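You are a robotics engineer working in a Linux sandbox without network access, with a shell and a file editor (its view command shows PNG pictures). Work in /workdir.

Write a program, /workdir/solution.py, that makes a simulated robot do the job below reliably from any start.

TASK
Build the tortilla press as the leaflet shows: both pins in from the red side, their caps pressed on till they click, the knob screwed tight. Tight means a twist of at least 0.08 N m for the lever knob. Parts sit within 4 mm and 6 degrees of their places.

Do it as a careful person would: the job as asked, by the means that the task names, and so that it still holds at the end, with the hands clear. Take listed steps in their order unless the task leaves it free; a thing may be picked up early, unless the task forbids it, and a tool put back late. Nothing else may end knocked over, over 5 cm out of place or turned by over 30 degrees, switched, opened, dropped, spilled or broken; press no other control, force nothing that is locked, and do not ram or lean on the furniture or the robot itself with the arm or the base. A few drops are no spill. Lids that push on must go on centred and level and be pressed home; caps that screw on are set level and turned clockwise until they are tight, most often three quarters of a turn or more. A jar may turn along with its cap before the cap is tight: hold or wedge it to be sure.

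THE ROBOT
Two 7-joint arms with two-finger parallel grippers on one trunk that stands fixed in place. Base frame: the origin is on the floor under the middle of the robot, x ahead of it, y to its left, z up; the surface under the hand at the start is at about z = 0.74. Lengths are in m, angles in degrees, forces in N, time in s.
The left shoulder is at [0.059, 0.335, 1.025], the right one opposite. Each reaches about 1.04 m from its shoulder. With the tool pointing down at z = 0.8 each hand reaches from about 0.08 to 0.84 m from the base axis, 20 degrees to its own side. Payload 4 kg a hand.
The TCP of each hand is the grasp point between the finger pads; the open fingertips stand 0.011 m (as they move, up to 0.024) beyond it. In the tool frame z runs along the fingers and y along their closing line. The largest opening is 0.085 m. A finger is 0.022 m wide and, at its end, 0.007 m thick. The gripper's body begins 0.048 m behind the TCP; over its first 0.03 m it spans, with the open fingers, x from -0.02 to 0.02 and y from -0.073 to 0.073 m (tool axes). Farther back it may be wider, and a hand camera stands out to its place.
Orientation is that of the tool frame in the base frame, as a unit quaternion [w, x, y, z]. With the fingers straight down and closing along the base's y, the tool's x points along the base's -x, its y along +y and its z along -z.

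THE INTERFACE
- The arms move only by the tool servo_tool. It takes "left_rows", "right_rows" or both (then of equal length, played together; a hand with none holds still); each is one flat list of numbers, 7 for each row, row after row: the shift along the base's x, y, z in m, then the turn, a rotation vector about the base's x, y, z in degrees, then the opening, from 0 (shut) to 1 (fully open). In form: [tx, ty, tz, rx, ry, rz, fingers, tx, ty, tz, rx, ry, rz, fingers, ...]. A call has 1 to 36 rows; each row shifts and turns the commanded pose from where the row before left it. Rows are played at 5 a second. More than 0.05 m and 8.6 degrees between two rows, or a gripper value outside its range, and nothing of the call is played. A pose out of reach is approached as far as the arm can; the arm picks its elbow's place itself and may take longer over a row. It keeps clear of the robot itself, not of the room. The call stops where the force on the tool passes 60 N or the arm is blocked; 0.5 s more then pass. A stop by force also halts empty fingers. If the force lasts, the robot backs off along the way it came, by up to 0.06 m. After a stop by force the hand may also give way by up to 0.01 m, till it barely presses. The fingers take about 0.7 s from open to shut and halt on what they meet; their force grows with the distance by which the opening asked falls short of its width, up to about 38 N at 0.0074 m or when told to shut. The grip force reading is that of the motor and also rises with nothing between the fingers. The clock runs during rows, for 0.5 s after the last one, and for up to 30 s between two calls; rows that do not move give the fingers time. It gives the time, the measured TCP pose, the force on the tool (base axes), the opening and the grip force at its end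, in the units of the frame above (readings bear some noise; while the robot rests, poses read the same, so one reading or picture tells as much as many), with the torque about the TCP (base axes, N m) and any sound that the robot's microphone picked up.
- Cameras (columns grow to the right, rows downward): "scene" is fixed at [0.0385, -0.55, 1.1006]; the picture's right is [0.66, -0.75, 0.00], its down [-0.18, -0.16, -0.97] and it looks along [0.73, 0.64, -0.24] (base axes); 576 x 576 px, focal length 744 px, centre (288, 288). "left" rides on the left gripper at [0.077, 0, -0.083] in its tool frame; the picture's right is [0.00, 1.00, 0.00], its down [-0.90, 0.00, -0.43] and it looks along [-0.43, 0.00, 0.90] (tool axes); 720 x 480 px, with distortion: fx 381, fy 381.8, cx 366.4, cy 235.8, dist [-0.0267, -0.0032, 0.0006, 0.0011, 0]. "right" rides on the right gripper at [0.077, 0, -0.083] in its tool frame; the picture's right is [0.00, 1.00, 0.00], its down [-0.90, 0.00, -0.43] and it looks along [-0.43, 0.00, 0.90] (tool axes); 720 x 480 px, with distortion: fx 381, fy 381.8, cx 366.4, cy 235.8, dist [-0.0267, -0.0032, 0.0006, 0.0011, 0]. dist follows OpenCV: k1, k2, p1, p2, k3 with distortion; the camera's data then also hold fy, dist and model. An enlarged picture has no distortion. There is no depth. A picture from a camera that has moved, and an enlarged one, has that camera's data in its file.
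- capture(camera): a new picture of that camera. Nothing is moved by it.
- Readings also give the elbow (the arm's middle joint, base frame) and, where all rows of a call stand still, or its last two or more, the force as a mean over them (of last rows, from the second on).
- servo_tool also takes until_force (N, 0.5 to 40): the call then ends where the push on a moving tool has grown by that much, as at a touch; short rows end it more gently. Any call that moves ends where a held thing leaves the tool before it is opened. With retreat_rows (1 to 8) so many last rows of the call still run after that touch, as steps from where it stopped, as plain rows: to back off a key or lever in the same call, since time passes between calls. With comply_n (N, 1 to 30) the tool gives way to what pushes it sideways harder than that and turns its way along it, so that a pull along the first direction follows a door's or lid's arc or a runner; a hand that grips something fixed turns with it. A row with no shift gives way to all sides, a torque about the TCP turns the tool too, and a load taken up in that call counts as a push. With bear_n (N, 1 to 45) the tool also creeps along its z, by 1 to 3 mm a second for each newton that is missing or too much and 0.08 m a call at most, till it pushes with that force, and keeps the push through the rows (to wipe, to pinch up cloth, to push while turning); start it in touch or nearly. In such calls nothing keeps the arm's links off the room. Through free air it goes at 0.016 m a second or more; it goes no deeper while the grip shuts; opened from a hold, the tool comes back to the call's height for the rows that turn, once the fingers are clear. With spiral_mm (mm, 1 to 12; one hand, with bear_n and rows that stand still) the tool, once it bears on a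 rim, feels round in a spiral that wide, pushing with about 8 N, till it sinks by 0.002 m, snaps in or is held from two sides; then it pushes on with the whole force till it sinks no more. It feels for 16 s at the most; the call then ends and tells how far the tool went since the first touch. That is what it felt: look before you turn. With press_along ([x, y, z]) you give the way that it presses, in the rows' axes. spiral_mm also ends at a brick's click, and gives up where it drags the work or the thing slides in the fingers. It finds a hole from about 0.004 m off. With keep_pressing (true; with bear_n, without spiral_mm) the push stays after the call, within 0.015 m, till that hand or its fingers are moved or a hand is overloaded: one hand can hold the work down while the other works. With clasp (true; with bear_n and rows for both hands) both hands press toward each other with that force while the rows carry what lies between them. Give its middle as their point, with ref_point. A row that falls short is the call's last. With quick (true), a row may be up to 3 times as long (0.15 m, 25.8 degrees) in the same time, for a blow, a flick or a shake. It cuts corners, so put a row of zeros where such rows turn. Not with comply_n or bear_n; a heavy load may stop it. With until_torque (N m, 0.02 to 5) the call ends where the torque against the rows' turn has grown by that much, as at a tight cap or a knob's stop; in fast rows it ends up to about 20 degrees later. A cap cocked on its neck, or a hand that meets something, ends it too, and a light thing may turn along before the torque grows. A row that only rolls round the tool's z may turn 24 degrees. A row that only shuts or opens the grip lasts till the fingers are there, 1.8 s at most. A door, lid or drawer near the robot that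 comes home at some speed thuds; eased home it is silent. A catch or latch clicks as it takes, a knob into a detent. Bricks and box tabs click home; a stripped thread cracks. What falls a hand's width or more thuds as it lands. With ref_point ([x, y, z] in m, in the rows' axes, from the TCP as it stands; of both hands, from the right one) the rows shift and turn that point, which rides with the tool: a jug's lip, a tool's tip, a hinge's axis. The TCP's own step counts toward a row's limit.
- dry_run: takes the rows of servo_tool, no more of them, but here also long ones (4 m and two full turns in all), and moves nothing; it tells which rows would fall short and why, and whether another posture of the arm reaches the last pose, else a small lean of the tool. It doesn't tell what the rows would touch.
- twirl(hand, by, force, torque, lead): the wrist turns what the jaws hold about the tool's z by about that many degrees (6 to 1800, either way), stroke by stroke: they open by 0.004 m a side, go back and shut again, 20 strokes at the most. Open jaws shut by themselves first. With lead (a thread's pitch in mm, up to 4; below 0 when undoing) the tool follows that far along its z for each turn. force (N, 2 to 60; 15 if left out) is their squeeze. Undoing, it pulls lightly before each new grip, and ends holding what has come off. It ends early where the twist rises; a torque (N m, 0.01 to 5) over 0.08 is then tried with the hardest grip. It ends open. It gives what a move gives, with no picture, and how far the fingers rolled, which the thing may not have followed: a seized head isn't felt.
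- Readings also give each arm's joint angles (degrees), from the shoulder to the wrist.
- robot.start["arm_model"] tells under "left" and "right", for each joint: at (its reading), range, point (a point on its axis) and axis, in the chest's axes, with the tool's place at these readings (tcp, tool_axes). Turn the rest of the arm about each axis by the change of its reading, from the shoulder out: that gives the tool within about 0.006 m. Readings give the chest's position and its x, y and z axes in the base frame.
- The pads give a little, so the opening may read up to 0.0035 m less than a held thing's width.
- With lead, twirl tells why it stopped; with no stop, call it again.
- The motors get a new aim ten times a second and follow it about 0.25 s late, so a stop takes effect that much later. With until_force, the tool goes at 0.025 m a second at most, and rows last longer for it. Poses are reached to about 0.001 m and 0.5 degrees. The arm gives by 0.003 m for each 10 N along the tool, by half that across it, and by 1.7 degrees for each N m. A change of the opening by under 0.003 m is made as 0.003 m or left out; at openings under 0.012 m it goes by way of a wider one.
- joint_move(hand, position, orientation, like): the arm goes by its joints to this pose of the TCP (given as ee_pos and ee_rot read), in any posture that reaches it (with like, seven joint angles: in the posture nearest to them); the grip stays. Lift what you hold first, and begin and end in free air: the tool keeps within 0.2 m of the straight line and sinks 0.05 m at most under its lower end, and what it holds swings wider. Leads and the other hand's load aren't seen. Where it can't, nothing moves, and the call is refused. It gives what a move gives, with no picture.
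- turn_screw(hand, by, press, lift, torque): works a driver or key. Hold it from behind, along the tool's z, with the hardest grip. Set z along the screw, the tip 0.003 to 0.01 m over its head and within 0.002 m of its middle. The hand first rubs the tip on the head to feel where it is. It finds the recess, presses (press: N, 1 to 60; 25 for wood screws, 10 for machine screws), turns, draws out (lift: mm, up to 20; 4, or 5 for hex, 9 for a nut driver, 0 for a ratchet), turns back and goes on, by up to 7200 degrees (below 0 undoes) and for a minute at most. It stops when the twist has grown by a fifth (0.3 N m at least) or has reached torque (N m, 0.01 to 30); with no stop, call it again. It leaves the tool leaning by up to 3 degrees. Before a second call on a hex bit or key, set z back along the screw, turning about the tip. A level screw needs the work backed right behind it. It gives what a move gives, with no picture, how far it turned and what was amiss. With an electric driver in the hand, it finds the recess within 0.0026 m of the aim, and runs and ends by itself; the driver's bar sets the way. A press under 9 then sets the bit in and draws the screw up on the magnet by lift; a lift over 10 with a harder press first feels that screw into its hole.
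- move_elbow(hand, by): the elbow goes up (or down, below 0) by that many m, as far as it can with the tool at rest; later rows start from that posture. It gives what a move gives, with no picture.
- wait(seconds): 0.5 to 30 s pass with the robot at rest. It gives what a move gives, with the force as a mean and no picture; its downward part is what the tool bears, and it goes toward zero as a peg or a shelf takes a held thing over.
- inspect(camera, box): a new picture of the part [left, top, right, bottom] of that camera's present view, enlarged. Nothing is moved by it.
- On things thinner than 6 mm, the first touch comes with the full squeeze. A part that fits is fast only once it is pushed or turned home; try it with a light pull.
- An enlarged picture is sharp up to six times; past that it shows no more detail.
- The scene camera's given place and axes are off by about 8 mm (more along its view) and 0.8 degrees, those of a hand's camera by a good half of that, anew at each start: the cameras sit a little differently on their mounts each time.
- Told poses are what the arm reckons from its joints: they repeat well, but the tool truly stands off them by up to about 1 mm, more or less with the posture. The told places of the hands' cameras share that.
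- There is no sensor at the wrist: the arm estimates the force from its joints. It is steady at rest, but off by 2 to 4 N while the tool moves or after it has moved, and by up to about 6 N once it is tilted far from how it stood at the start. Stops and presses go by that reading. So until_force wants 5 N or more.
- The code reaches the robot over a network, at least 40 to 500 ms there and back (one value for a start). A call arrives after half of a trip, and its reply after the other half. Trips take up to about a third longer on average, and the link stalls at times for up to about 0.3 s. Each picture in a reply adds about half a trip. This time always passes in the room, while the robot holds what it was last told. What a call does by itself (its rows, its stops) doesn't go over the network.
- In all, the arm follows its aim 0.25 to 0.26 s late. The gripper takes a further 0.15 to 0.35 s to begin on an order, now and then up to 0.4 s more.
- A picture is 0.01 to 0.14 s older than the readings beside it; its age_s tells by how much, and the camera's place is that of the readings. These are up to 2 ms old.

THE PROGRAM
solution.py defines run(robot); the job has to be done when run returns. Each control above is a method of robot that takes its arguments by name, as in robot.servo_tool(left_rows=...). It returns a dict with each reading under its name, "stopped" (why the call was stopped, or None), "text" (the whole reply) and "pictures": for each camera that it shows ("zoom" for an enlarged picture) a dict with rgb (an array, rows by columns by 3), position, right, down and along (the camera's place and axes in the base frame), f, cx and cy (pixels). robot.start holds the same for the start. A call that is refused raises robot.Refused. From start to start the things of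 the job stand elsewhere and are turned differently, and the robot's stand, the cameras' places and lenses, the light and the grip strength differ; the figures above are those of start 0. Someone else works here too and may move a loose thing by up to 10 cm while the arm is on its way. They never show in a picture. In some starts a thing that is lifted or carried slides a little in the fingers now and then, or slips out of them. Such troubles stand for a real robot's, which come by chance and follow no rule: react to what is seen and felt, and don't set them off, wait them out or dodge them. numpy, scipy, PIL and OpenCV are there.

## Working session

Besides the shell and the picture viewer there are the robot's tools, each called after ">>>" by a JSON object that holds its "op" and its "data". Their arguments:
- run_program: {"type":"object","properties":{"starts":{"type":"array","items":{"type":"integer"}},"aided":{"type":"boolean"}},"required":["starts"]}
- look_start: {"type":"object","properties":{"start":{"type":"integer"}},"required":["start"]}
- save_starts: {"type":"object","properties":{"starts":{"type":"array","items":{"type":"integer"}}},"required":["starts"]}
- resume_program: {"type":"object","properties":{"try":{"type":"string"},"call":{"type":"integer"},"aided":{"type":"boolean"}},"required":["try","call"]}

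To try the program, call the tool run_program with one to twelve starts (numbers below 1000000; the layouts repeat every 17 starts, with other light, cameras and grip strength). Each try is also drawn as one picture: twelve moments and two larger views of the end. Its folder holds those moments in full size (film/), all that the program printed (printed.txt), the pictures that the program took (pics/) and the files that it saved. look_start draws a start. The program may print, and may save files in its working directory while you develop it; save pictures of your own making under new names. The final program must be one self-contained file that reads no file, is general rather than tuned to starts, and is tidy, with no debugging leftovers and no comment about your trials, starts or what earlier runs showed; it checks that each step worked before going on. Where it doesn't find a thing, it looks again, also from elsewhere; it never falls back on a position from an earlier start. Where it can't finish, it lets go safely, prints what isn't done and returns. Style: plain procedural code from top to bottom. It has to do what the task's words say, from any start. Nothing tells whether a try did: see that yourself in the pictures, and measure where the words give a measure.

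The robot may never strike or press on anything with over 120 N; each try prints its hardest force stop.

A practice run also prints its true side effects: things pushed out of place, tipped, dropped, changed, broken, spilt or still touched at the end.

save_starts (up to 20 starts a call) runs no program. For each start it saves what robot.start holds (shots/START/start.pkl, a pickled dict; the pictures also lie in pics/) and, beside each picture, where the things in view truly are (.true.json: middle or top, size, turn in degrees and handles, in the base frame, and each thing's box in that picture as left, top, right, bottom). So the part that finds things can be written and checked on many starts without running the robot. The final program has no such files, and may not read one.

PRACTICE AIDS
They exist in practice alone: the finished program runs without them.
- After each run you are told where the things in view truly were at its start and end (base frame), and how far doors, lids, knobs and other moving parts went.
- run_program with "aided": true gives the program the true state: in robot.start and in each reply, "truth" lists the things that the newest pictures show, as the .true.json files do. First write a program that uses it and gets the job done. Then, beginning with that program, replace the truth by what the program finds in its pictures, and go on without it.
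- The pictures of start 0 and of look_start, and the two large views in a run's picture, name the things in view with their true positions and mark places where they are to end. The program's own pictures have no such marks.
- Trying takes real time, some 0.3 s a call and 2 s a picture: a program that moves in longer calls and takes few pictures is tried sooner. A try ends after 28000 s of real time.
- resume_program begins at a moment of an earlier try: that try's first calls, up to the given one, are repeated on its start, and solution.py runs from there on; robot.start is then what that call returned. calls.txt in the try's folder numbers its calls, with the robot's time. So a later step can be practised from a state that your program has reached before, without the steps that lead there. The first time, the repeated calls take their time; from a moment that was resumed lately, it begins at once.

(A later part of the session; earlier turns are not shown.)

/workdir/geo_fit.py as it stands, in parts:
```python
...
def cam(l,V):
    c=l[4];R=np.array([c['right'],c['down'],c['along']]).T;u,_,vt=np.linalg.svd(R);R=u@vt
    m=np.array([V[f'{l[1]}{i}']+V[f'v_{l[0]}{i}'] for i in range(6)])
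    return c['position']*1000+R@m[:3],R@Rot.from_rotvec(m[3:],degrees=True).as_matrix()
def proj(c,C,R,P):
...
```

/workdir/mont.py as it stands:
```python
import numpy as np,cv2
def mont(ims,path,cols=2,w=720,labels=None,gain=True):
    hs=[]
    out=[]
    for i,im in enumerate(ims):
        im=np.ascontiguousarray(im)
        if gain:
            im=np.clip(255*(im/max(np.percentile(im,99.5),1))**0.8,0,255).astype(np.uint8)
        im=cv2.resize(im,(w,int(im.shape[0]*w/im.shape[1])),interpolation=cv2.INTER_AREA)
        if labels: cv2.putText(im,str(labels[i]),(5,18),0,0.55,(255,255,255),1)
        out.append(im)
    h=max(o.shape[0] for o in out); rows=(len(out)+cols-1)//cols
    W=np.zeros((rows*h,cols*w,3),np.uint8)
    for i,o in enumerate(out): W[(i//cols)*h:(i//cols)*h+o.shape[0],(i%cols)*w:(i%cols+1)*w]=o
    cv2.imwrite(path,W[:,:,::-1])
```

View /workdir/pics/m0.png

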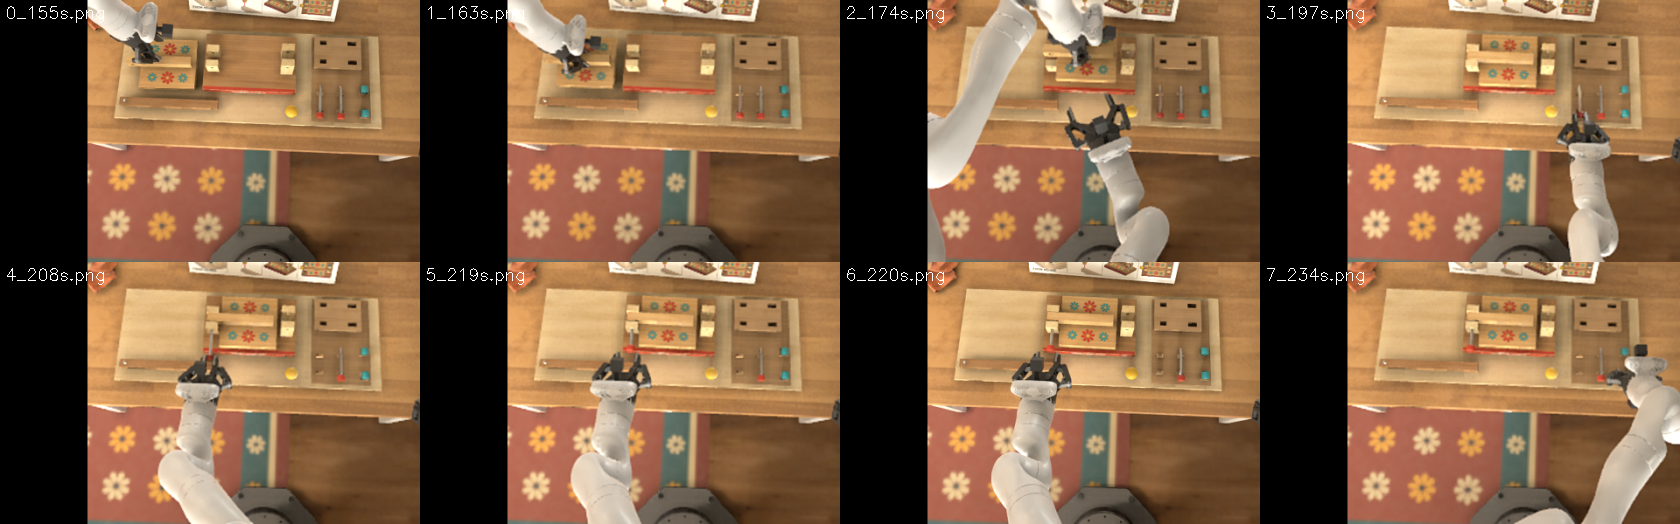

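```bash
cd /workdir
mkdir -p src; cat > src/1_model.py <<'E'
"""Build the tortilla press as its leaflet shows.

Lengths are in mm and angles in degrees; a pose is a 4 x 4 matrix.  The hand cameras find every
part by matching its edges and paint.  While one hand sets a part the other watches, so that the
part's seat in the fingers is measured against the press before it goes in.
"""
import cv2
import numpy as np
from scipy.spatial import ConvexHull
from scipy.spatial.transform import Rotation


class Trouble(Exception):
    """A step did not go as planned."""


# ---------------------------------------------------------------- poses

def shift(x=0.0, y=0.0, z=0.0):
    pose = np.eye(4)
    pose[:3, 3] = x, y, z
    return pose


def turn(x=0.0, y=0.0, z=0.0):
    pose = np.eye(4)
    pose[:3, :3] = Rotation.from_rotvec([x, y, z], degrees=True).as_matrix()
    return pose


def turn_of(pose):
    return Rotation.from_matrix(pose[:3, :3]).as_rotvec(degrees=True)


def placed(pose, position):
    pose = pose.copy()
    pose[:3, 3] = position
    return pose


def apply(pose, points):
    return np.asarray(points, float) @ pose[:3, :3].T + pose[:3, 3]


def heading(pose):
    return np.degrees(np.arctan2(pose[1, 0], pose[0, 0]))


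inv = np.linalg.inv
norm = np.linalg.norm


# ---------------------------------------------------------------- shapes of the kit and the hand

def line(a, b):
    """Samples along an edge: rows of point and direction."""
    a, b = np.array(a, float), np.array(b, float)
    count = int(np.clip(norm(b - a) / 3, 4, 24))
    along = (np.arange(count)[:, None] + 0.7) / (count + 0.4)
    return np.c_[a + along * (b - a), np.tile((b - a) / norm(b - a), (count, 1))]


def oblong(x, y, z, half_x, half_y):
    corners = [(x + i * half_x, y + j * half_y, z) for i, j in ((-1, -1), (1, -1), (1, 1), (-1, 1))]
    return np.vstack([line(corners[i - 1], corners[i]) for i in range(4)])


def ring(centre, radius, axis=2, count=20):
    angle = np.linspace(0, 2 * np.pi, count, endpoint=False)[:, None]
    u, v = np.eye(3)[(axis + 1) % 3], np.eye(3)[(axis + 2) % 3]
    return np.c_[centre + radius * (np.cos(angle) * u + np.sin(angle) * v), np.cos(angle) * v - np.sin(angle) * u]


def block(xs, ys, zs):
    """The corners of a box."""
    return np.array([(x, y, z) for x in xs for y in ys for z in zs], float)


def block_edges(corners):
    """The edges of a box, drawn in a little for their rounding."""
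    corners = corners - 0.15 * np.sign(corners - corners.mean(0))
    return np.vstack([line(corners[i], corners[i | bit]) for i in range(8) for bit in (1, 2, 4) if not i & bit])


def lathe(profile):
    """The corners of a convex turned piece; the profile lists heights with their radii."""
    return np.vstack([ring((0, 0, z), radius, count=16)[:, :3] for z, radius in profile])


def shape(solids, edges, paint=(), profiles=()):
    """Convex solids for hiding and touching, edges and turned outlines for matching, spots of paint."""
    solids = list(solids) + [lathe(profile) for profile in profiles]
    return {
        'corners': solids,
        'planes': [np.unique(ConvexHull(corners).equations.round(5), axis=0) for corners in solids],
        'edges': np.vstack(edges) if edges else np.zeros((0, 6)),
        'profiles': profiles,
        'spots': np.vstack([points[:, :3] for _, points in paint]) if paint else np.zeros((0, 3)),
        'colours': np.array([colour for colour, points in paint for _ in points], int),
    }


RED, TEAL, YELLOW, DARK = range(4)
BORE = 4.45


def bore(x, y, z):
    """The two mouths of a hole that runs along x through a part 2 x thick: edges and dark spots."""
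    return ([ring((side, y, z), BORE, 0) for side in (-x, x)],
            [(DARK, ring((side, y, z), 1.5, 0, 4)) for side in (-x, x)])


def base_shape():
    """The origin is the middle of the top face; the red side faces -x."""
    body = block((-80, 80), (-125, 125), (-26, 0))
    mortises = [(x, y, half) for x in (-21, 21) for y, half in ((98, 9.25), (-98, 12.25))]
    edges = [oblong(0, 0, 0, 79.85, 124.85)[24:], line((-71, -123, 0), (-71, 123, 0))]
    edges += [line((x, y, -26), (x, y, 0)) for x in (-79.85, 79.85) for y in (-124.85, 124.85)]
    edges = [np.vstack(edges), oblong(0, 0, 0, 79.85, 124.85)[:24]]
    edges += [oblong(x, y, 0, 6.15, half) for x, y, half in mortises]
    paint = [(RED, line((-75, -120, 0), (-75, 120, 0)))]
    paint += [(DARK, ring((x, y, 0), 3, count=4)) for x, y, _ in mortises]
    return shape([body], edges, paint)


def post_shape(height, hole, tenon):
    """The origin is the middle of the shoulder, with the tenon below it."""
    body = block((-9, 9), (-16, 16), (0, height))
    peg = block((-6, 6), (-tenon, tenon), (-16, 0))
    rims, spots = bore(9, 0, hole)
    flanks = [line((x, y, -14), (x, y, 0)) for x in (-5.85, 5.85) for y in (0.15 - tenon, tenon - 0.15)]
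    return shape([body, peg], [block_edges(body)] + flanks + rims, spots)


def plate_shape():
    """The origin is the middle of the slab's underside; the rib's hole is towards +y."""
    slab = block((-70, 70), (-75, 75), (0, 20))
    rib = block((-11, 11), (-65.5, 107.7), (20, 48))
    rims, spots = bore(11, 92.8, 34)
    flowers = [(RED if y == 0 else TEAL, ring((x, y, 20), 12 if y == 0 else 8, count=8))
               for x in (-41.3, 41.3) for y in (-41.7, 0, 41.7)]
    return shape([slab, rib], [block_edges(slab), block_edges(rib)] + rims, spots + flowers)


def lever_shape():
    """The origin is the middle of the underside; the hole is towards -y and the stud towards +y."""
    bar = block((-11, 11), (-130.4, 130.4), (0, 24))
    rims, spots = bore(11, -114.8, 12)
    stud = lathe([(24, 3), (36, 3)]) + (0, STUD, 0)
    return shape([bar, stud], [block_edges(bar), ring((0, STUD, 35.3), 2.7, count=10)] + rims, spots)


def pin_shape():
    """The origin is under the head; z runs to the tip."""
    paint = [(RED, ring((0, 0, z), 10, count=12)) for z in (-10, -4)] + [(RED, ring((0, 0, -14), 5, count=6))]
    edges = [ring((0, 0, -13.6), 9.5), ring((0, 0, -0.3), 9.7), ring((0, 0, 75), 1.7, count=8)]
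    return shape([], edges, paint, [[(-14, 8.6), (-12.6, 10), (-1, 10), (0, 9)], [(0, 3.7), (70, 3.7), (75, 1.8)]])


def cap_shape():
    """The origin is the middle of the mouth; z runs to the closed end."""
    paint = [(TEAL, ring((0, 0, z), radius, count=10)) for z, radius in ((0, 7.5), (4, 10), (13, 10), (18, 4))]
    edges = [ring((0, 0, 0), 9.3), ring((0, 0, 0), 4.6, count=12), ring((0, 0, 16), 9.95), ring((0, 0, 18), 8)]
    return shape([], edges, paint, [[(0, 9.3), (0.8, 10), (16, 10), (18, 8)]])


def knob_shape():
    """The origin is the middle of the foot."""
    head = [(12, 8), (17, 14), (21.5, 16), (27, 16), (32, 12.5), (35, 7), (36, 0.5)]
    paint = [(YELLOW, ring((0, 0, z), radius, count=10)) for z, radius in ((4, 10), (24, 16), (32, 12.5), (35, 7))]
    return shape([], [ring((0, 0, 0), 10)], paint, [[(0, 10), (8, 10), (12, 8)], head])


def holder_shape():
    """The origin is the middle of the underside."""
    tray = block((-122, 122), (-80, 80), (0, 4))
    stand = block((27.5, 117.5), (-55, 75), (4, 18))
    cradles = [block((x, x + 5), (y - 8, y + 8), (4, 23)) for x in (-97, -49) for y in (59, 4)]
    cradles += [block((x - 2, x + 20), (-72, -50), (4, 12)) for x in (-104.8, -39.5)]
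    return shape([tray, stand] + cradles, [oblong(0, 0, 4, 122, 80), block_edges(stand)])


def fingertip(width):
    """How far the fingertips stand beyond the TCP at this opening."""
    return min(24.0, np.sqrt(57.15 ** 2 - (width / 2 - 5.1) ** 2) - 32)


def hand_shape(width):
    """The hand in its tool frame; the camera is the last solid."""
    tip, inner = fingertip(width), width / 2
    solids = []
    for side in (-1, 1):
        mirror = np.array([1, side, 1])
        solids.append(block((-11, 11), (inner, inner + 7.5), (tip - 38, tip)) * mirror)
        solids.append(np.vstack([block((-11, 11), (inner + 5, inner + 12), (tip - 18,)),
                                 block((-14, 14), (inner + 3, inner + 21), (tip - 40,)),
                                 block((-14, 14), (inner + 4, inner + 32), (tip - 62,))]) * mirror)
        solids.append(np.vstack([block((-19, 19), (inner + 2, inner + 30), (tip - 50,)),
                                 block((-19, 19), (5, max(66, inner + 31)), (-88,))]) * mirror)
    solids.append(np.vstack([block((-22, 22), (-30, 30), (-55,)), lathe([(-85, 42), (-140, 44)])]))
    solids.append(lathe([(-140, 48), (-330, 48)]))
    solids.append(block((-72, -30), (-18, 18), (-135, -95)))
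    solids.append(block((40, 100), (-20, 20), (-125, -76)))
    return shape(solids, [])


STUD = 114.5
SHAPES = {
    'base': base_shape(), 'holder': holder_shape(), 'plate': plate_shape(), 'lever': lever_shape(),
    'knob': knob_shape(), 'short post': post_shape(47, 34, 9), 'tall post': post_shape(76, 60, 12),
    'pin': pin_shape(), 'cap': cap_shape(),
}
ALONG_X = turn(y=90)

# The seats of the holder, and the places of the parts on the base.
SEATS = {
    'short post 1': shift(45, 50, 22), 'short post 2': shift(100, 50, 22),
    'tall post 1': shift(45, -30, 22), 'tall post 2': shift(100, -30, 22),
    'pin 1': shift(-100, 59, 22) @ ALONG_X, 'pin 2': shift(-100, 4, 22) @ ALONG_X,
    'cap 1': shift(-104.8, -61, 20) @ ALONG_X, 'cap 2': shift(-39.5, -61, 20) @ ALONG_X,
}
PLACES = {
    'short post 1': shift(21, 98, 0), 'short post 2': shift(-21, 98, 0),
    'tall post 1': shift(21, -98, 0), 'tall post 2': shift(-21, -98, 0),
    'plate': shift(0, 5.2, 0), 'lever': shift(0, 16.8, 48), 'knob': shift(0, 16.8 + STUD, 72),
    'pin 1': shift(-30, 98, 34) @ ALONG_X, 'pin 2': shift(-30, -98, 60) @ ALONG_X,
    'cap 1': shift(31, 98, 34) @ ALONG_X, 'cap 2': shift(31, -98, 60) @ ALONG_X,
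}


def kind(name):
    return name.rstrip(' 12')


# ---------------------------------------------------------------- what is known of the scene

HANDS = ('left', 'right')
parts = {}       # name -> (what it rides on: None, a hand or another part; its pose on that)
readings = {}    # the robot's newest readings
mounts = {}      # hand -> how its camera truly sits, against its told place


def tool(hand):
    w, x, y, z = readings[hand + '_ee_rot']
    pose = shift(*np.array(readings[hand + '_ee_pos']) * 1000)
    pose[:3, :3] = Rotation.from_quat([x, y, z, w]).as_matrix()
    return pose


def width(hand):
    return readings[hand + '_grip_width'] * 1000


def where(name):
    if name is None:
        return np.eye(4)
    if name in HANDS:
        return tool(name)
    parent, pose = parts[name]
    return where(parent) @ pose


def put(name, pose, parent=None):
    parts[name] = (parent, inv(where(parent)) @ pose)


def move_to(name, pose):
    put(name, pose, parts[name][0])


def family(name):
    """A part with all that rides on it."""
    return [name] + [member for child in parts if parts[child][0] == name for member in family(child)]


E
cat > src/2_vision.py <<'E'
# ---------------------------------------------------------------- seeing

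def prepare(picture, hand):
    """A picture made ready for matching: undistorted, as gradients and paint, with its camera."""
    rgb = np.asarray(picture['rgb'])
    lens = np.array([[picture['f'], 0, picture['cx'] - 0.5],
                     [0, picture.get('fy', picture['f']), picture['cy'] - 0.5], [0, 0, 1]])
    enlarged = picture.get('dist') is None
    if not enlarged:
        maps = cv2.initUndistortRectifyMap(lens, np.array(picture['dist'], float), None, lens,
                                           rgb.shape[1::-1], cv2.CV_32FC1)
        rgb = cv2.remap(rgb, *maps, cv2.INTER_CUBIC, borderMode=cv2.BORDER_REPLICATE)
    smooth = cv2.GaussianBlur(rgb.astype(np.float32), (0, 0), 1.2 if enlarged else 0.8)
    red, green, blue = cv2.split(np.log(smooth + 0.15 * np.median(smooth) + 3))
    light, warmth, yellowness = (red + green + blue) / 3, red - green, green - blue
    channels = cv2.merge([light, 1.5 * warmth, 0.8 * yellowness])
    surround = cv2.morphologyEx(light, cv2.MORPH_CLOSE, np.ones((61, 61) if enlarged else (35, 35), np.uint8))
    paint = np.dstack([(warmth - 0.5 * yellowness - 0.35) / 0.2, (-0.05 - warmth) / 0.2,
                       (yellowness - warmth - 0.5) / 0.25, (surround - light - 0.2) / 0.25])
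    told = shift(*np.array(picture['position']) * 1000)
    told[:3, :3] = Rotation.from_matrix(np.array([picture[k] for k in ('right', 'down', 'along')]).T).as_matrix()
    dx, dy = (cv2.Sobel(channels, cv2.CV_32F, i, 1 - i, scale=1 / 8) for i in (1, 0))
    return {'hand': hand, 'told': told, 'lens': lens, 'slopes': (dx, dy), 'paint': np.clip(paint, 0, 1),
            'size': rgb.shape[1::-1], 'grain': float(np.median(norm(dx[::4, ::4], axis=2))),
            'hands': {h: (tool(h), hand_shape(width(h))) for h in HANDS}, 'jitter': np.eye(4)}


def camera(shot):
    return shot['told'] @ mounts[shot['hand']] @ shot['jitter']


def project(shot, points):
    """Pixels and depths of points."""
    local = apply(inv(camera(shot)), points)
    depth = np.maximum(local[..., 2], 1e-3)
    return local[..., :2] / depth[..., None] * shot['lens'].diagonal()[:2] + shot['lens'][:2, 2], depth


def inside(shot, pixels, margin=4):
    return np.all((pixels > margin) & (pixels < np.array(shot['size']) - 1 - margin), axis=-1)


def solids_of(pose, form, grow):
    """The planes of a shape's solids in the room, pushed outwards by grow."""
    return [planes @ inv(pose) - (0, 0, 0, grow) for planes in form['planes']]


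def screens(shot, poses):
    """All that may hide something in this picture: these parts and both hands."""
    solids = [solid for name, pose in poses.items() for solid in solids_of(pose, SHAPES[kind(name)], -0.35)]
    for hand, (pose, form) in shot['hands'].items():
        own = solids_of(pose, form, 0.8)
        solids += own[:-1] if hand == shot['hand'] else own
    return solids


def hidden(points, eye, solids):
    planes = np.vstack(solids)
    starts = np.cumsum([0] + [len(solid) for solid in solids[:-1]])
    at_point = points @ planes[:, :3].T + planes[:, 3]
    change = planes[:, :3] @ eye + planes[:, 3] - at_point
    crossing = -at_point / np.where(change == 0, 1e-9, change)
    enter = np.maximum.reduceat(np.where(change < 0, crossing, 0), starts, axis=1)
    leave = np.minimum.reduceat(np.where(change >= 0, crossing, 1), starts, axis=1)
    return (np.minimum(leave, 1) > np.maximum(enter, 0)).any(axis=1)


def outline(profile, eye):
    """The two outlines of a turned piece, seen from a point of its own frame."""
    rows = [np.zeros((0, 6))]
    distance, bearing = np.hypot(eye[0], eye[1]), np.arctan2(eye[1], eye[0])
    for (z0, r0), (z1, r1) in zip(profile, profile[1:]):
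        cosine = (r0 + (r1 - r0) / (z1 - z0) * (eye[2] - z0)) / max(distance, 1e-6)
        if abs(cosine) < 1 and np.hypot(z1 - z0, r1 - r0) > 3:
            for angle in bearing + np.arccos(cosine) * np.array([-1, 1]):
                c, s = np.cos(angle), np.sin(angle)
                rows.append(line((r0 * c, r0 * s, z0), (r1 * c, r1 * s, z1)))
    for z, radius in profile[1:-1]:
        if len(profile) > 4:
            rows.append(ring((0, 0, z), radius, count=32))
    return np.vstack(rows)


def samples(shot, name, pose, solids):
    """What shows of a part: edge points, their directions, spots of paint and their colours."""
    form, eye = SHAPES[kind(name)], camera(shot)[:3, 3]
    edges = np.vstack([form['edges']] + [outline(profile, apply(inv(pose), eye)) for profile in form['profiles']])
    points, spots = apply(pose, edges[:, :3]), apply(pose, form['spots'])
    shows = ~hidden(np.vstack([points, spots]), eye, solids)
    on_edge, on_spot = shows[:len(points)], shows[len(points):]
    return points[on_edge], edges[on_edge, 3:] @ pose[:3, :3].T, spots[on_spot], form['colours'][on_spot]


def normals(shot, points, directions):
    along = project(shot, points + 0.1 * directions)[0] - project(shot, points)[0]
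    along /= norm(along, axis=1, keepdims=True) + 1e-12
    return np.c_[-along[:, 1], along[:, 0]]


def edges_near(shot, pixels, across, reach):
    """The three strongest edges within reach of each pixel, across its line: offsets and strengths."""
    steps = np.linspace(-1, 1, 41) * reach[:, None]
    along = np.c_[across[:, 1], -across[:, 0]]
    slope = 0
    for aside in (-2, -1, 0, 1, 2):
        at = (pixels[:, None] + steps[..., None] * across[:, None] + aside * along[:, None]).astype(np.float32)
        for i in (0, 1):
            slope = slope + cv2.remap(shot['slopes'][i], at, None, cv2.INTER_LINEAR) * across[:, i, None, None] / 5
    strength = norm(slope, axis=2) / (0.008 + 1.2 * shot['grain'])
    before, middle, after = strength[:, :-2], strength[:, 1:-1], strength[:, 2:]
    peaks = np.where((middle > before) & (middle >= after) & (middle > 1), middle, 0)
    peaks[peaks < 0.3 * peaks.max(axis=1, keepdims=True)] = 0
    offsets = steps[:, 1:-1] + (after - before) / (2 * (2 * middle - before - after) + 1e-9) * reach[:, None] / 20
    best = np.argsort(-peaks, axis=1)[:, :3]
    return np.take_along_axis(offsets, best, 1), np.take_along_axis(peaks, best, 1)


def agreement(shots, names):
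    """The share of these parts' edges and paint that the pictures bear out, and how much of them shows."""
    edge_hits, paint_hits = [np.zeros(0)], [np.zeros(0)]
    for shot in shots:
        solids = screens(shot, {name: where(name) for name in parts})
        for name in names:
            points, directions, spots, colours = samples(shot, name, where(name), solids)
            pixels, depth = project(shot, points)
            seen = inside(shot, pixels)
            if seen.any():
                near = 0.7 + 0.45 * shot['lens'][0, 0] / depth[seen]
                offsets, strengths = edges_near(shot, pixels[seen], normals(shot, points, directions)[seen], near + 1.5)
                edge_hits.append(((abs(offsets) < near[:, None]) & (strengths > 0)).any(axis=1))
            pixels = project(shot, spots)[0]
            seen = inside(shot, pixels) & (colours != DARK)
            column, row = pixels[seen].round().astype(int).T
            paint_hits.append(shot['paint'][row, column, colours[seen]])
    edge_hits, paint_hits = np.concatenate(edge_hits), np.concatenate(paint_hits)
    if len(edge_hits) < 12:
        return 0.0
    return float(edge_hits.mean() * (min(1, paint_hits.mean() / 0.6) if len(paint_hits) > 4 else 1))


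def effect(frame, points, pull):
    """How a small shift and turn of a frame moves riding points along pull."""
    force = pull @ frame[:3, :3]
    return np.c_[force, np.radians(np.cross(apply(inv(frame), points), force))]


def twist(values):
    return shift(*values[:3]) @ turn(*values[3:])


def fit(shots, free, reaches=(2.5, 1.5, 1.0, 0.7), calibrate=False):
    """Move the free parts until their edges lie on those in the pictures.

    free maps a part to how far it may be off: three shifts and three turns in its own axes.  The
    first picture's camera stands where it is told; the others may be off by the arms' error.
    """
    spreads = {('part', name): spread for name, spread in free.items()}
    for i, shot in enumerate(shots):
        if calibrate:
            spreads['mount', shot['hand']] = [5, 5, 5, 0.6, 0.6, 0.6]
        if calibrate or shot['hand'] != shots[0]['hand']:
            spreads['shot', i] = [0.3, 0.3, 0.3, 0.05, 0.05, 0.05] if calibrate else [0.7, 0.7, 0.7, 0.12, 0.12, 0.12]
    keys = list(spreads)
    stiffness = 1 / np.concatenate([spreads[key] for key in keys]).astype(float) ** 2
    moved = np.zeros(len(stiffness))
    names = sorted({member for name in free for member in family(name)})
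    for reach in reaches:
        rows, offsets, strengths, scales = [], [], [], []
        for i, shot in enumerate(shots):
            solids, eye = screens(shot, {name: where(name) for name in parts}), camera(shot)
            for name in names:
                points, directions = samples(shot, name, where(name), solids)[:2]
                seen = inside(shot, project(shot, points)[0])
                if not seen.any():
                    continue
                points, across = points[seen], normals(shot, points[seen], directions[seen])
                pixels, depth = project(shot, points)
                per_mm = shot['lens'][0, 0] / depth
                offset, strength = edges_near(shot, pixels, across, reach * per_mm + 1.5)
                slant = -(across * (pixels - shot['lens'][:2, 2])).sum(axis=1) / shot['lens'][0, 0]
                pull = np.c_[across, slant] @ eye[:3, :3].T
                row = np.zeros((len(points), len(moved)))
                for k, (what, which) in enumerate(keys):
                    if what == 'part' and name in family(which):
                        row[:, 6 * k:6 * k + 6] = effect(where(which), points, pull)
                    elif (what, which) in (('shot', i), ('mount', shot['hand'])):
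                        row[:, 6 * k:6 * k + 6] = -effect(eye, points, pull)
                rows.append(row)
                offsets.append(offset / per_mm[:, None])
                strengths.append(strength)
                scales.append(0.15 + 0.4 / per_mm)
        if not rows:
            return
        rows, offsets, strengths, scales = map(np.concatenate, (rows, offsets, strengths, scales))
        step = np.zeros(len(moved))
        for softness in np.linspace(0.7, 0.2, 8) * reach:
            miss = (offsets - (rows @ step)[:, None]) / np.maximum(softness, scales)[:, None]
            weights = np.minimum(strengths / 3, 1) / (1 + miss ** 2) ** 2
            choice = weights.argmax(axis=1)[:, None]
            weight = np.take_along_axis(weights, choice, 1)[:, 0] / (2 * scales) ** 2
            wanted = np.take_along_axis(offsets, choice, 1)[:, 0]
            step = np.linalg.solve(rows.T @ (rows * weight[:, None]) + np.diag(stiffness),
                                   rows.T @ (weight * wanted) - stiffness * moved)
        moved += step
        for (what, which), values in zip(keys, step.reshape(-1, 6)):
            if what == 'part':
                move_to(which, where(which) @ twist(values))
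            elif what == 'shot':
                shots[which]['jitter'] = shots[which]['jitter'] @ twist(values)
            else:
                mounts[which] = mounts[which] @ twist(values)


def edge_maps(shot, blur):
    """For eight directions, how strong an edge lies within blur pixels, against the clutter round it."""
    if ('maps', blur) not in shot:
        dx, dy = shot['slopes']
        whole = np.sqrt((dx ** 2 + dy ** 2).sum(axis=2))
        maps = []
        for angle in np.arange(8) * np.pi / 8:
            slope = norm(dx * np.float32(np.cos(angle)) + dy * np.float32(np.sin(angle)), axis=2)
            edge = np.clip(slope / (0.008 + 1.2 * shot['grain']) - 0.8, 0, 1.5) / 1.5 * (slope > 0.92 * whole)
            edge = cv2.GaussianBlur(cv2.dilate(edge.astype(np.float32), np.ones((blur, blur), np.uint8)), (0, 0), blur / 3)
            maps.append(edge - 0.5 * cv2.blur(edge, (25, 25)))
        shot['maps', blur] = np.dstack(maps)
    return shot['maps', blur]


def search(shots, name, poses, reach, step, axes=((1, 0, 0), (0, 1, 0)), keep=4):
    """Slide a part from each of these poses over a plane; the poses that match the pictures best."""
    ticks = np.arange(-np.ceil(reach / step), np.ceil(reach / step) + 1) * step
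    slides = np.stack(np.meshgrid(ticks, ticks), -1).reshape(-1, 2) @ np.array(axes, float)
    relative = {member: inv(where(name)) @ where(member) for member in family(name)}
    others = {other: where(other) for other in parts if other not in relative} if reach < 20 else {}
    found = []
    for pose in poses:
        sums, counts = np.zeros((2, len(slides))), np.zeros((2, len(slides)))
        for shot in shots:
            members = {member: pose @ offset for member, offset in relative.items()}
            solids = screens(shot if reach < 20 else {**shot, 'hands': {}}, {**others, **members})
            pieces = [samples(shot, member, members[member], solids) for member in members]
            points, directions, spots, colours = (np.concatenate(piece) for piece in zip(*pieces))
            thin = len(points) // 150 + 1
            points, directions = points[::thin], directions[::thin]
            across = normals(shot, points, directions)
            bins = np.round(np.arctan2(across[:, 1], across[:, 0]) / np.pi * 8).astype(int) % 8
            blur = int(np.clip(step * shot['lens'][0, 0] / project(shot, pose[:3, 3])[1] / 2, 1, 5)) * 2 + 1
            for k, (table, at, layer) in enumerate(((edge_maps(shot, blur), points, bins), (shot['paint'], spots, colours))):
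                pixels = project(shot, slides[:, None] + at)[0]
                seen = inside(shot, pixels)
                column, row = np.moveaxis(np.where(seen[..., None], pixels + 0.5, 0).astype(int), -1, 0)
                sums[k] += (table[row, column, layer] * seen).sum(axis=1)
                counts[k] += np.where(seen, 1, 0.3).sum(axis=1)
        scores = sums[0] / (counts[0] + 10) + 0.5 * sums[1] / (counts[1] + 10)
        for i in np.argsort(-scores)[:30]:
            found.append((scores[i], shift(*slides[i]) @ pose))
    best = []
    for _, pose in sorted(found, key=lambda entry: -entry[0]):
        if all(apart(name, pose, other) > 2.5 * step for other in best):
            best.append(pose)
            if len(best) == keep:
                break
    return best


def apart(name, pose, other):
    """How far a part's ends lie apart between two poses, leaving out turns that do not show."""
    form = SHAPES[kind(name)]
    corners = np.vstack(form['corners'])
    if form['profiles']:
        corners = np.array([(0, 0, corners[:, 2].min()), (0, 0, corners[:, 2].max())])
    return norm(apply(pose, corners) - apply(other, corners), axis=1).max()


def settle(shots, name, poses, spread):
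    """Fit a part from each of these poses and leave it at the best; its agreement there."""
    results = []
    for pose in poses:
        move_to(name, pose)
        fit(shots, {name: spread})
        results.append((agreement(shots, family(name)), where(name)))
    score, pose = max(results, key=lambda result: result[0])
    move_to(name, pose)
    return score


E
cat > devlib.py <<'E'
import pickle,glob,time,json
exec(open('/workdir/src/1_model.py').read()); exec(open('/workdir/src/2_vision.py').read())
from mont import mont
def mk(pic,hand,S):
    readings.update(S); s=prepare(pic,hand); s['rgb']=undist(pic); return s
def undist(p):
    if p.get('dist') is None: return p['rgb']
    K=np.array([[p['f'],0,p['cx']-.5],[0,p['fy'],p['cy']-.5],[0,0,1]]); return cv2.undistort(p['rgb'],K,np.array(p['dist'],float))
def draw(s,names=None,hands=False):
    im=s['rgb']; im=np.clip(255*(im/np.percentile(im,99.5))**.8,0,255).astype(np.uint8)
    sol=screens(s,{n:where(n) for n in parts})
    for n in names or parts:
        P,D,sp,c=samples(s,n,where(n),sol)
        for u in project(s,P)[0]:
            if abs(u).max()<3000: cv2.circle(im,(int(round(u[0])),int(round(u[1]))),1,(0,0,255),-1)
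    if hands:
        for h,(T,f) in s['hands'].items():
            for c in f['corners']:
                u,z=project(s,apply(T,c))
                if z.min()>10: cv2.polylines(im,[cv2.convexHull(u.astype(np.int32))],True,(0,255,0),1)
    return im
def pp(T): return np.round(T[:3,3],1).tolist()+np.round(turn_of(T),1).tolist()
def nominal(x=710,y=70,a=0):
    parts.clear(); B=shift(x,y,774)@turn(z=a); put('base',B); put('holder',B@shift(-30,-250,-26))
    for n,T in SEATS.items(): parts[n]=('holder',T)
    put('plate',B@shift(15,240,-26)); put('lever',B@shift(-120,211.7,-26)); put('knob',B@shift(-130,-115,-26))
E
cat > t1.py <<'E'
from devlib import *
V,_=pickle.load(open('geo.pkl','rb'))
for h in HANDS: mounts[h]=twist([V[f'{h}{i}'] for i in range(6)])
L=pickle.load(open('runs/006_start1/views.pkl','rb'))
nominal()
out=[]
for i in (0,3,14,23):
    l=L[i]; t=time.time(); s=mk(l[4],l[1],l[3]); print(time.time()-t,s['grain']); out.append(draw(s,hands=True))
mont(out,'pics/m0.png',gain=False)
E
python3 t1.py
```

```text
0.1047213077545166 0.015789516270160675
0.053372859954833984 0.01598215103149414
0.03965950012207031 0.015856921672821045
0.029844284057617188 0.016504187136888504
```

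View /workdir/pics/m0.png

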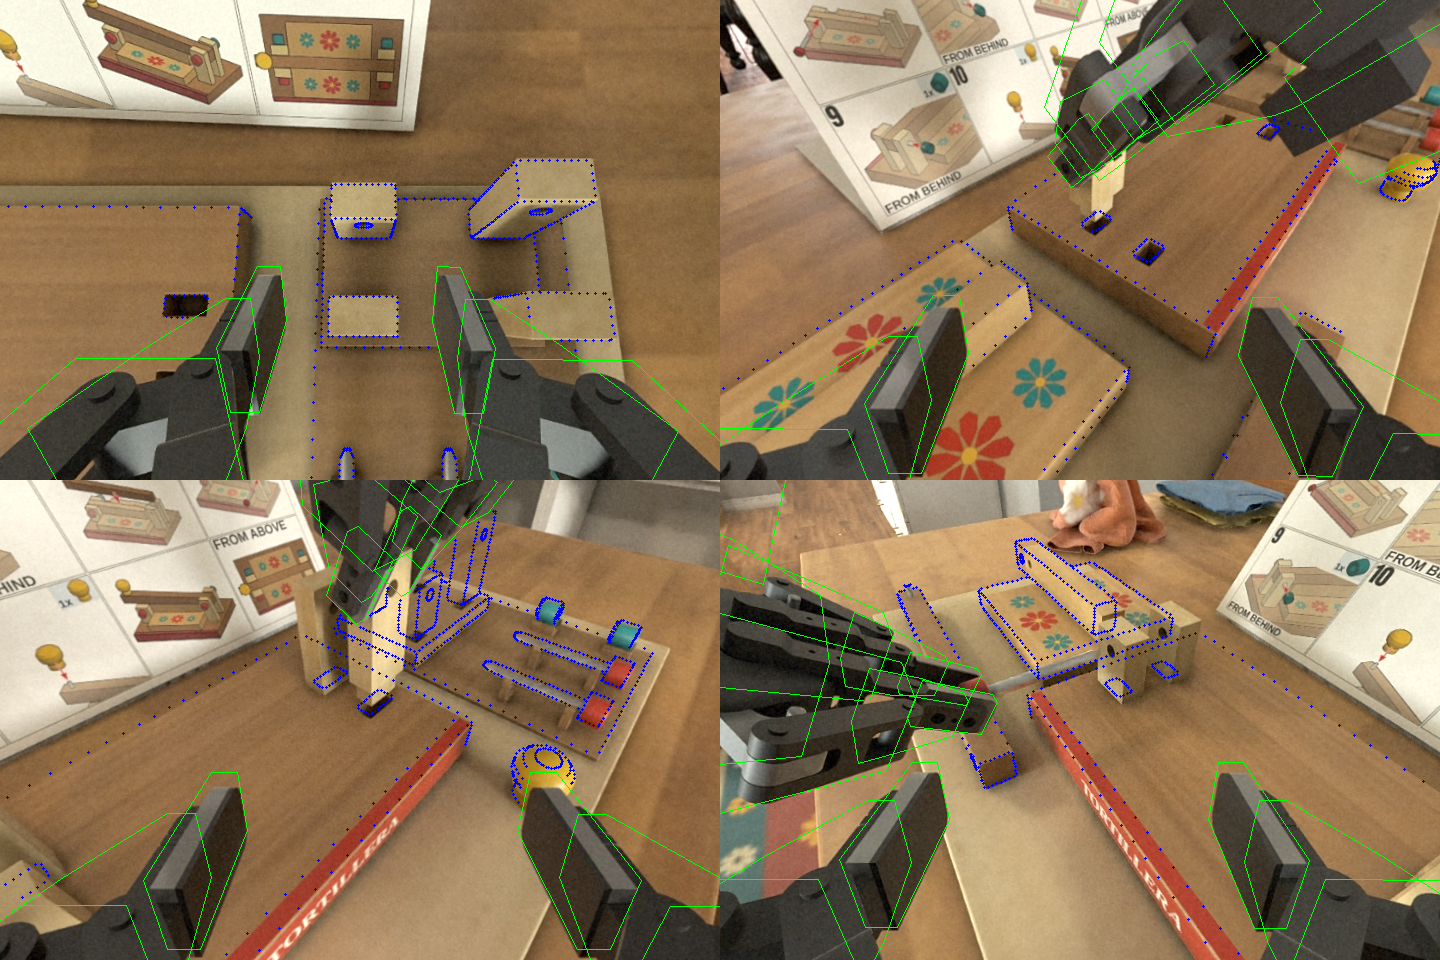

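```bash
cd /workdir && ls -la . src runs
```

```text
.:
total 30552
drwxr-xr-x  7 agent agent     4096 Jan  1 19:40 .
drwxr-xr-x 22 root  root      4096 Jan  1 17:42 ..
-rw-r--r--  1 agent agent     1946 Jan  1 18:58 bp.py
-rw-r--r--  1 agent agent     2259 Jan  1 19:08 bp2.py
-rw-r--r--  1 agent agent     1428 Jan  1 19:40 devlib.py
-rw-r--r--  1 agent agent 31188445 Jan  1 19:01 geo.pkl
-rw-r--r--  1 agent agent     7645 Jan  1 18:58 geo_fit.py
-rw-r--r--  1 agent agent       24 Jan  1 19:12 last.sh
-rw-r--r--  1 agent agent     1350 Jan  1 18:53 lib0.py
-rw-r--r--  1 agent agent     2952 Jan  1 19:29 lib1.py
-rw-r--r--  1 agent agent      705 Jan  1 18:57 mont.py
drwxr-xr-x  2 agent agent     4096 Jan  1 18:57 pics
drwxr-xr-x 11 agent agent     4096 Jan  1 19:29 runs
drwxr-xr-x 19 agent agent     4096 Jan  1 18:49 shots
-rw-r--r--  1 agent agent      268 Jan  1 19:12 show.py
-rw-r--r--  1 agent agent     4175 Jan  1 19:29 solution.py
drwxr-xr-x  2 agent agent     4096 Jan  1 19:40 src
drwxr-xr-x  3 agent agent     4096 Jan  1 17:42 start0
-rw-r--r--  1 agent agent      366 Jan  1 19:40 t1.py
-rw-r--r--  1 agent agent      817 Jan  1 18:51 tab.py

runs:
total 44
drwxr-xr-x 11 agent agent 4096 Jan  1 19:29 .
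drwxr-xr-x  7 agent agent 4096 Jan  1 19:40 ..
drwxr-xr-x  3 agent agent 4096 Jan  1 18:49 002_start1
drwxr-xr-x  4 agent agent 4096 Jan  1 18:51 003_start1
drwxr-xr-x  4 agent agent 4096 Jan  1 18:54 004_start1
drwxr-xr-x  4 agent agent 4096 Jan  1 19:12 005_start1
drwxr-xr-x  4 agent agent 4096 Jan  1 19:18 006_start1
drwxr-xr-x  4 agent agent 4096 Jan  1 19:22 007_start1
drwxr-xr-x  4 agent agent 4096 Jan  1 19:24 008_start1
drwxr-xr-x  4 agent agent 4096 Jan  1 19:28 009_start1
drwxr-xr-x  4 agent agent 4096 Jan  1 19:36 010_start1

src:
total 36
drwxr-xr-x 2 agent agent  4096 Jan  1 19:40 .
drwxr-xr-x 7 agent agent  4096 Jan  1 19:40 ..
-rw-r--r-- 1 agent agent 10874 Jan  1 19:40 1_model.py
-rw-r--r-- 1 agent agent 15326 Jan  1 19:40 2_vision.py
```

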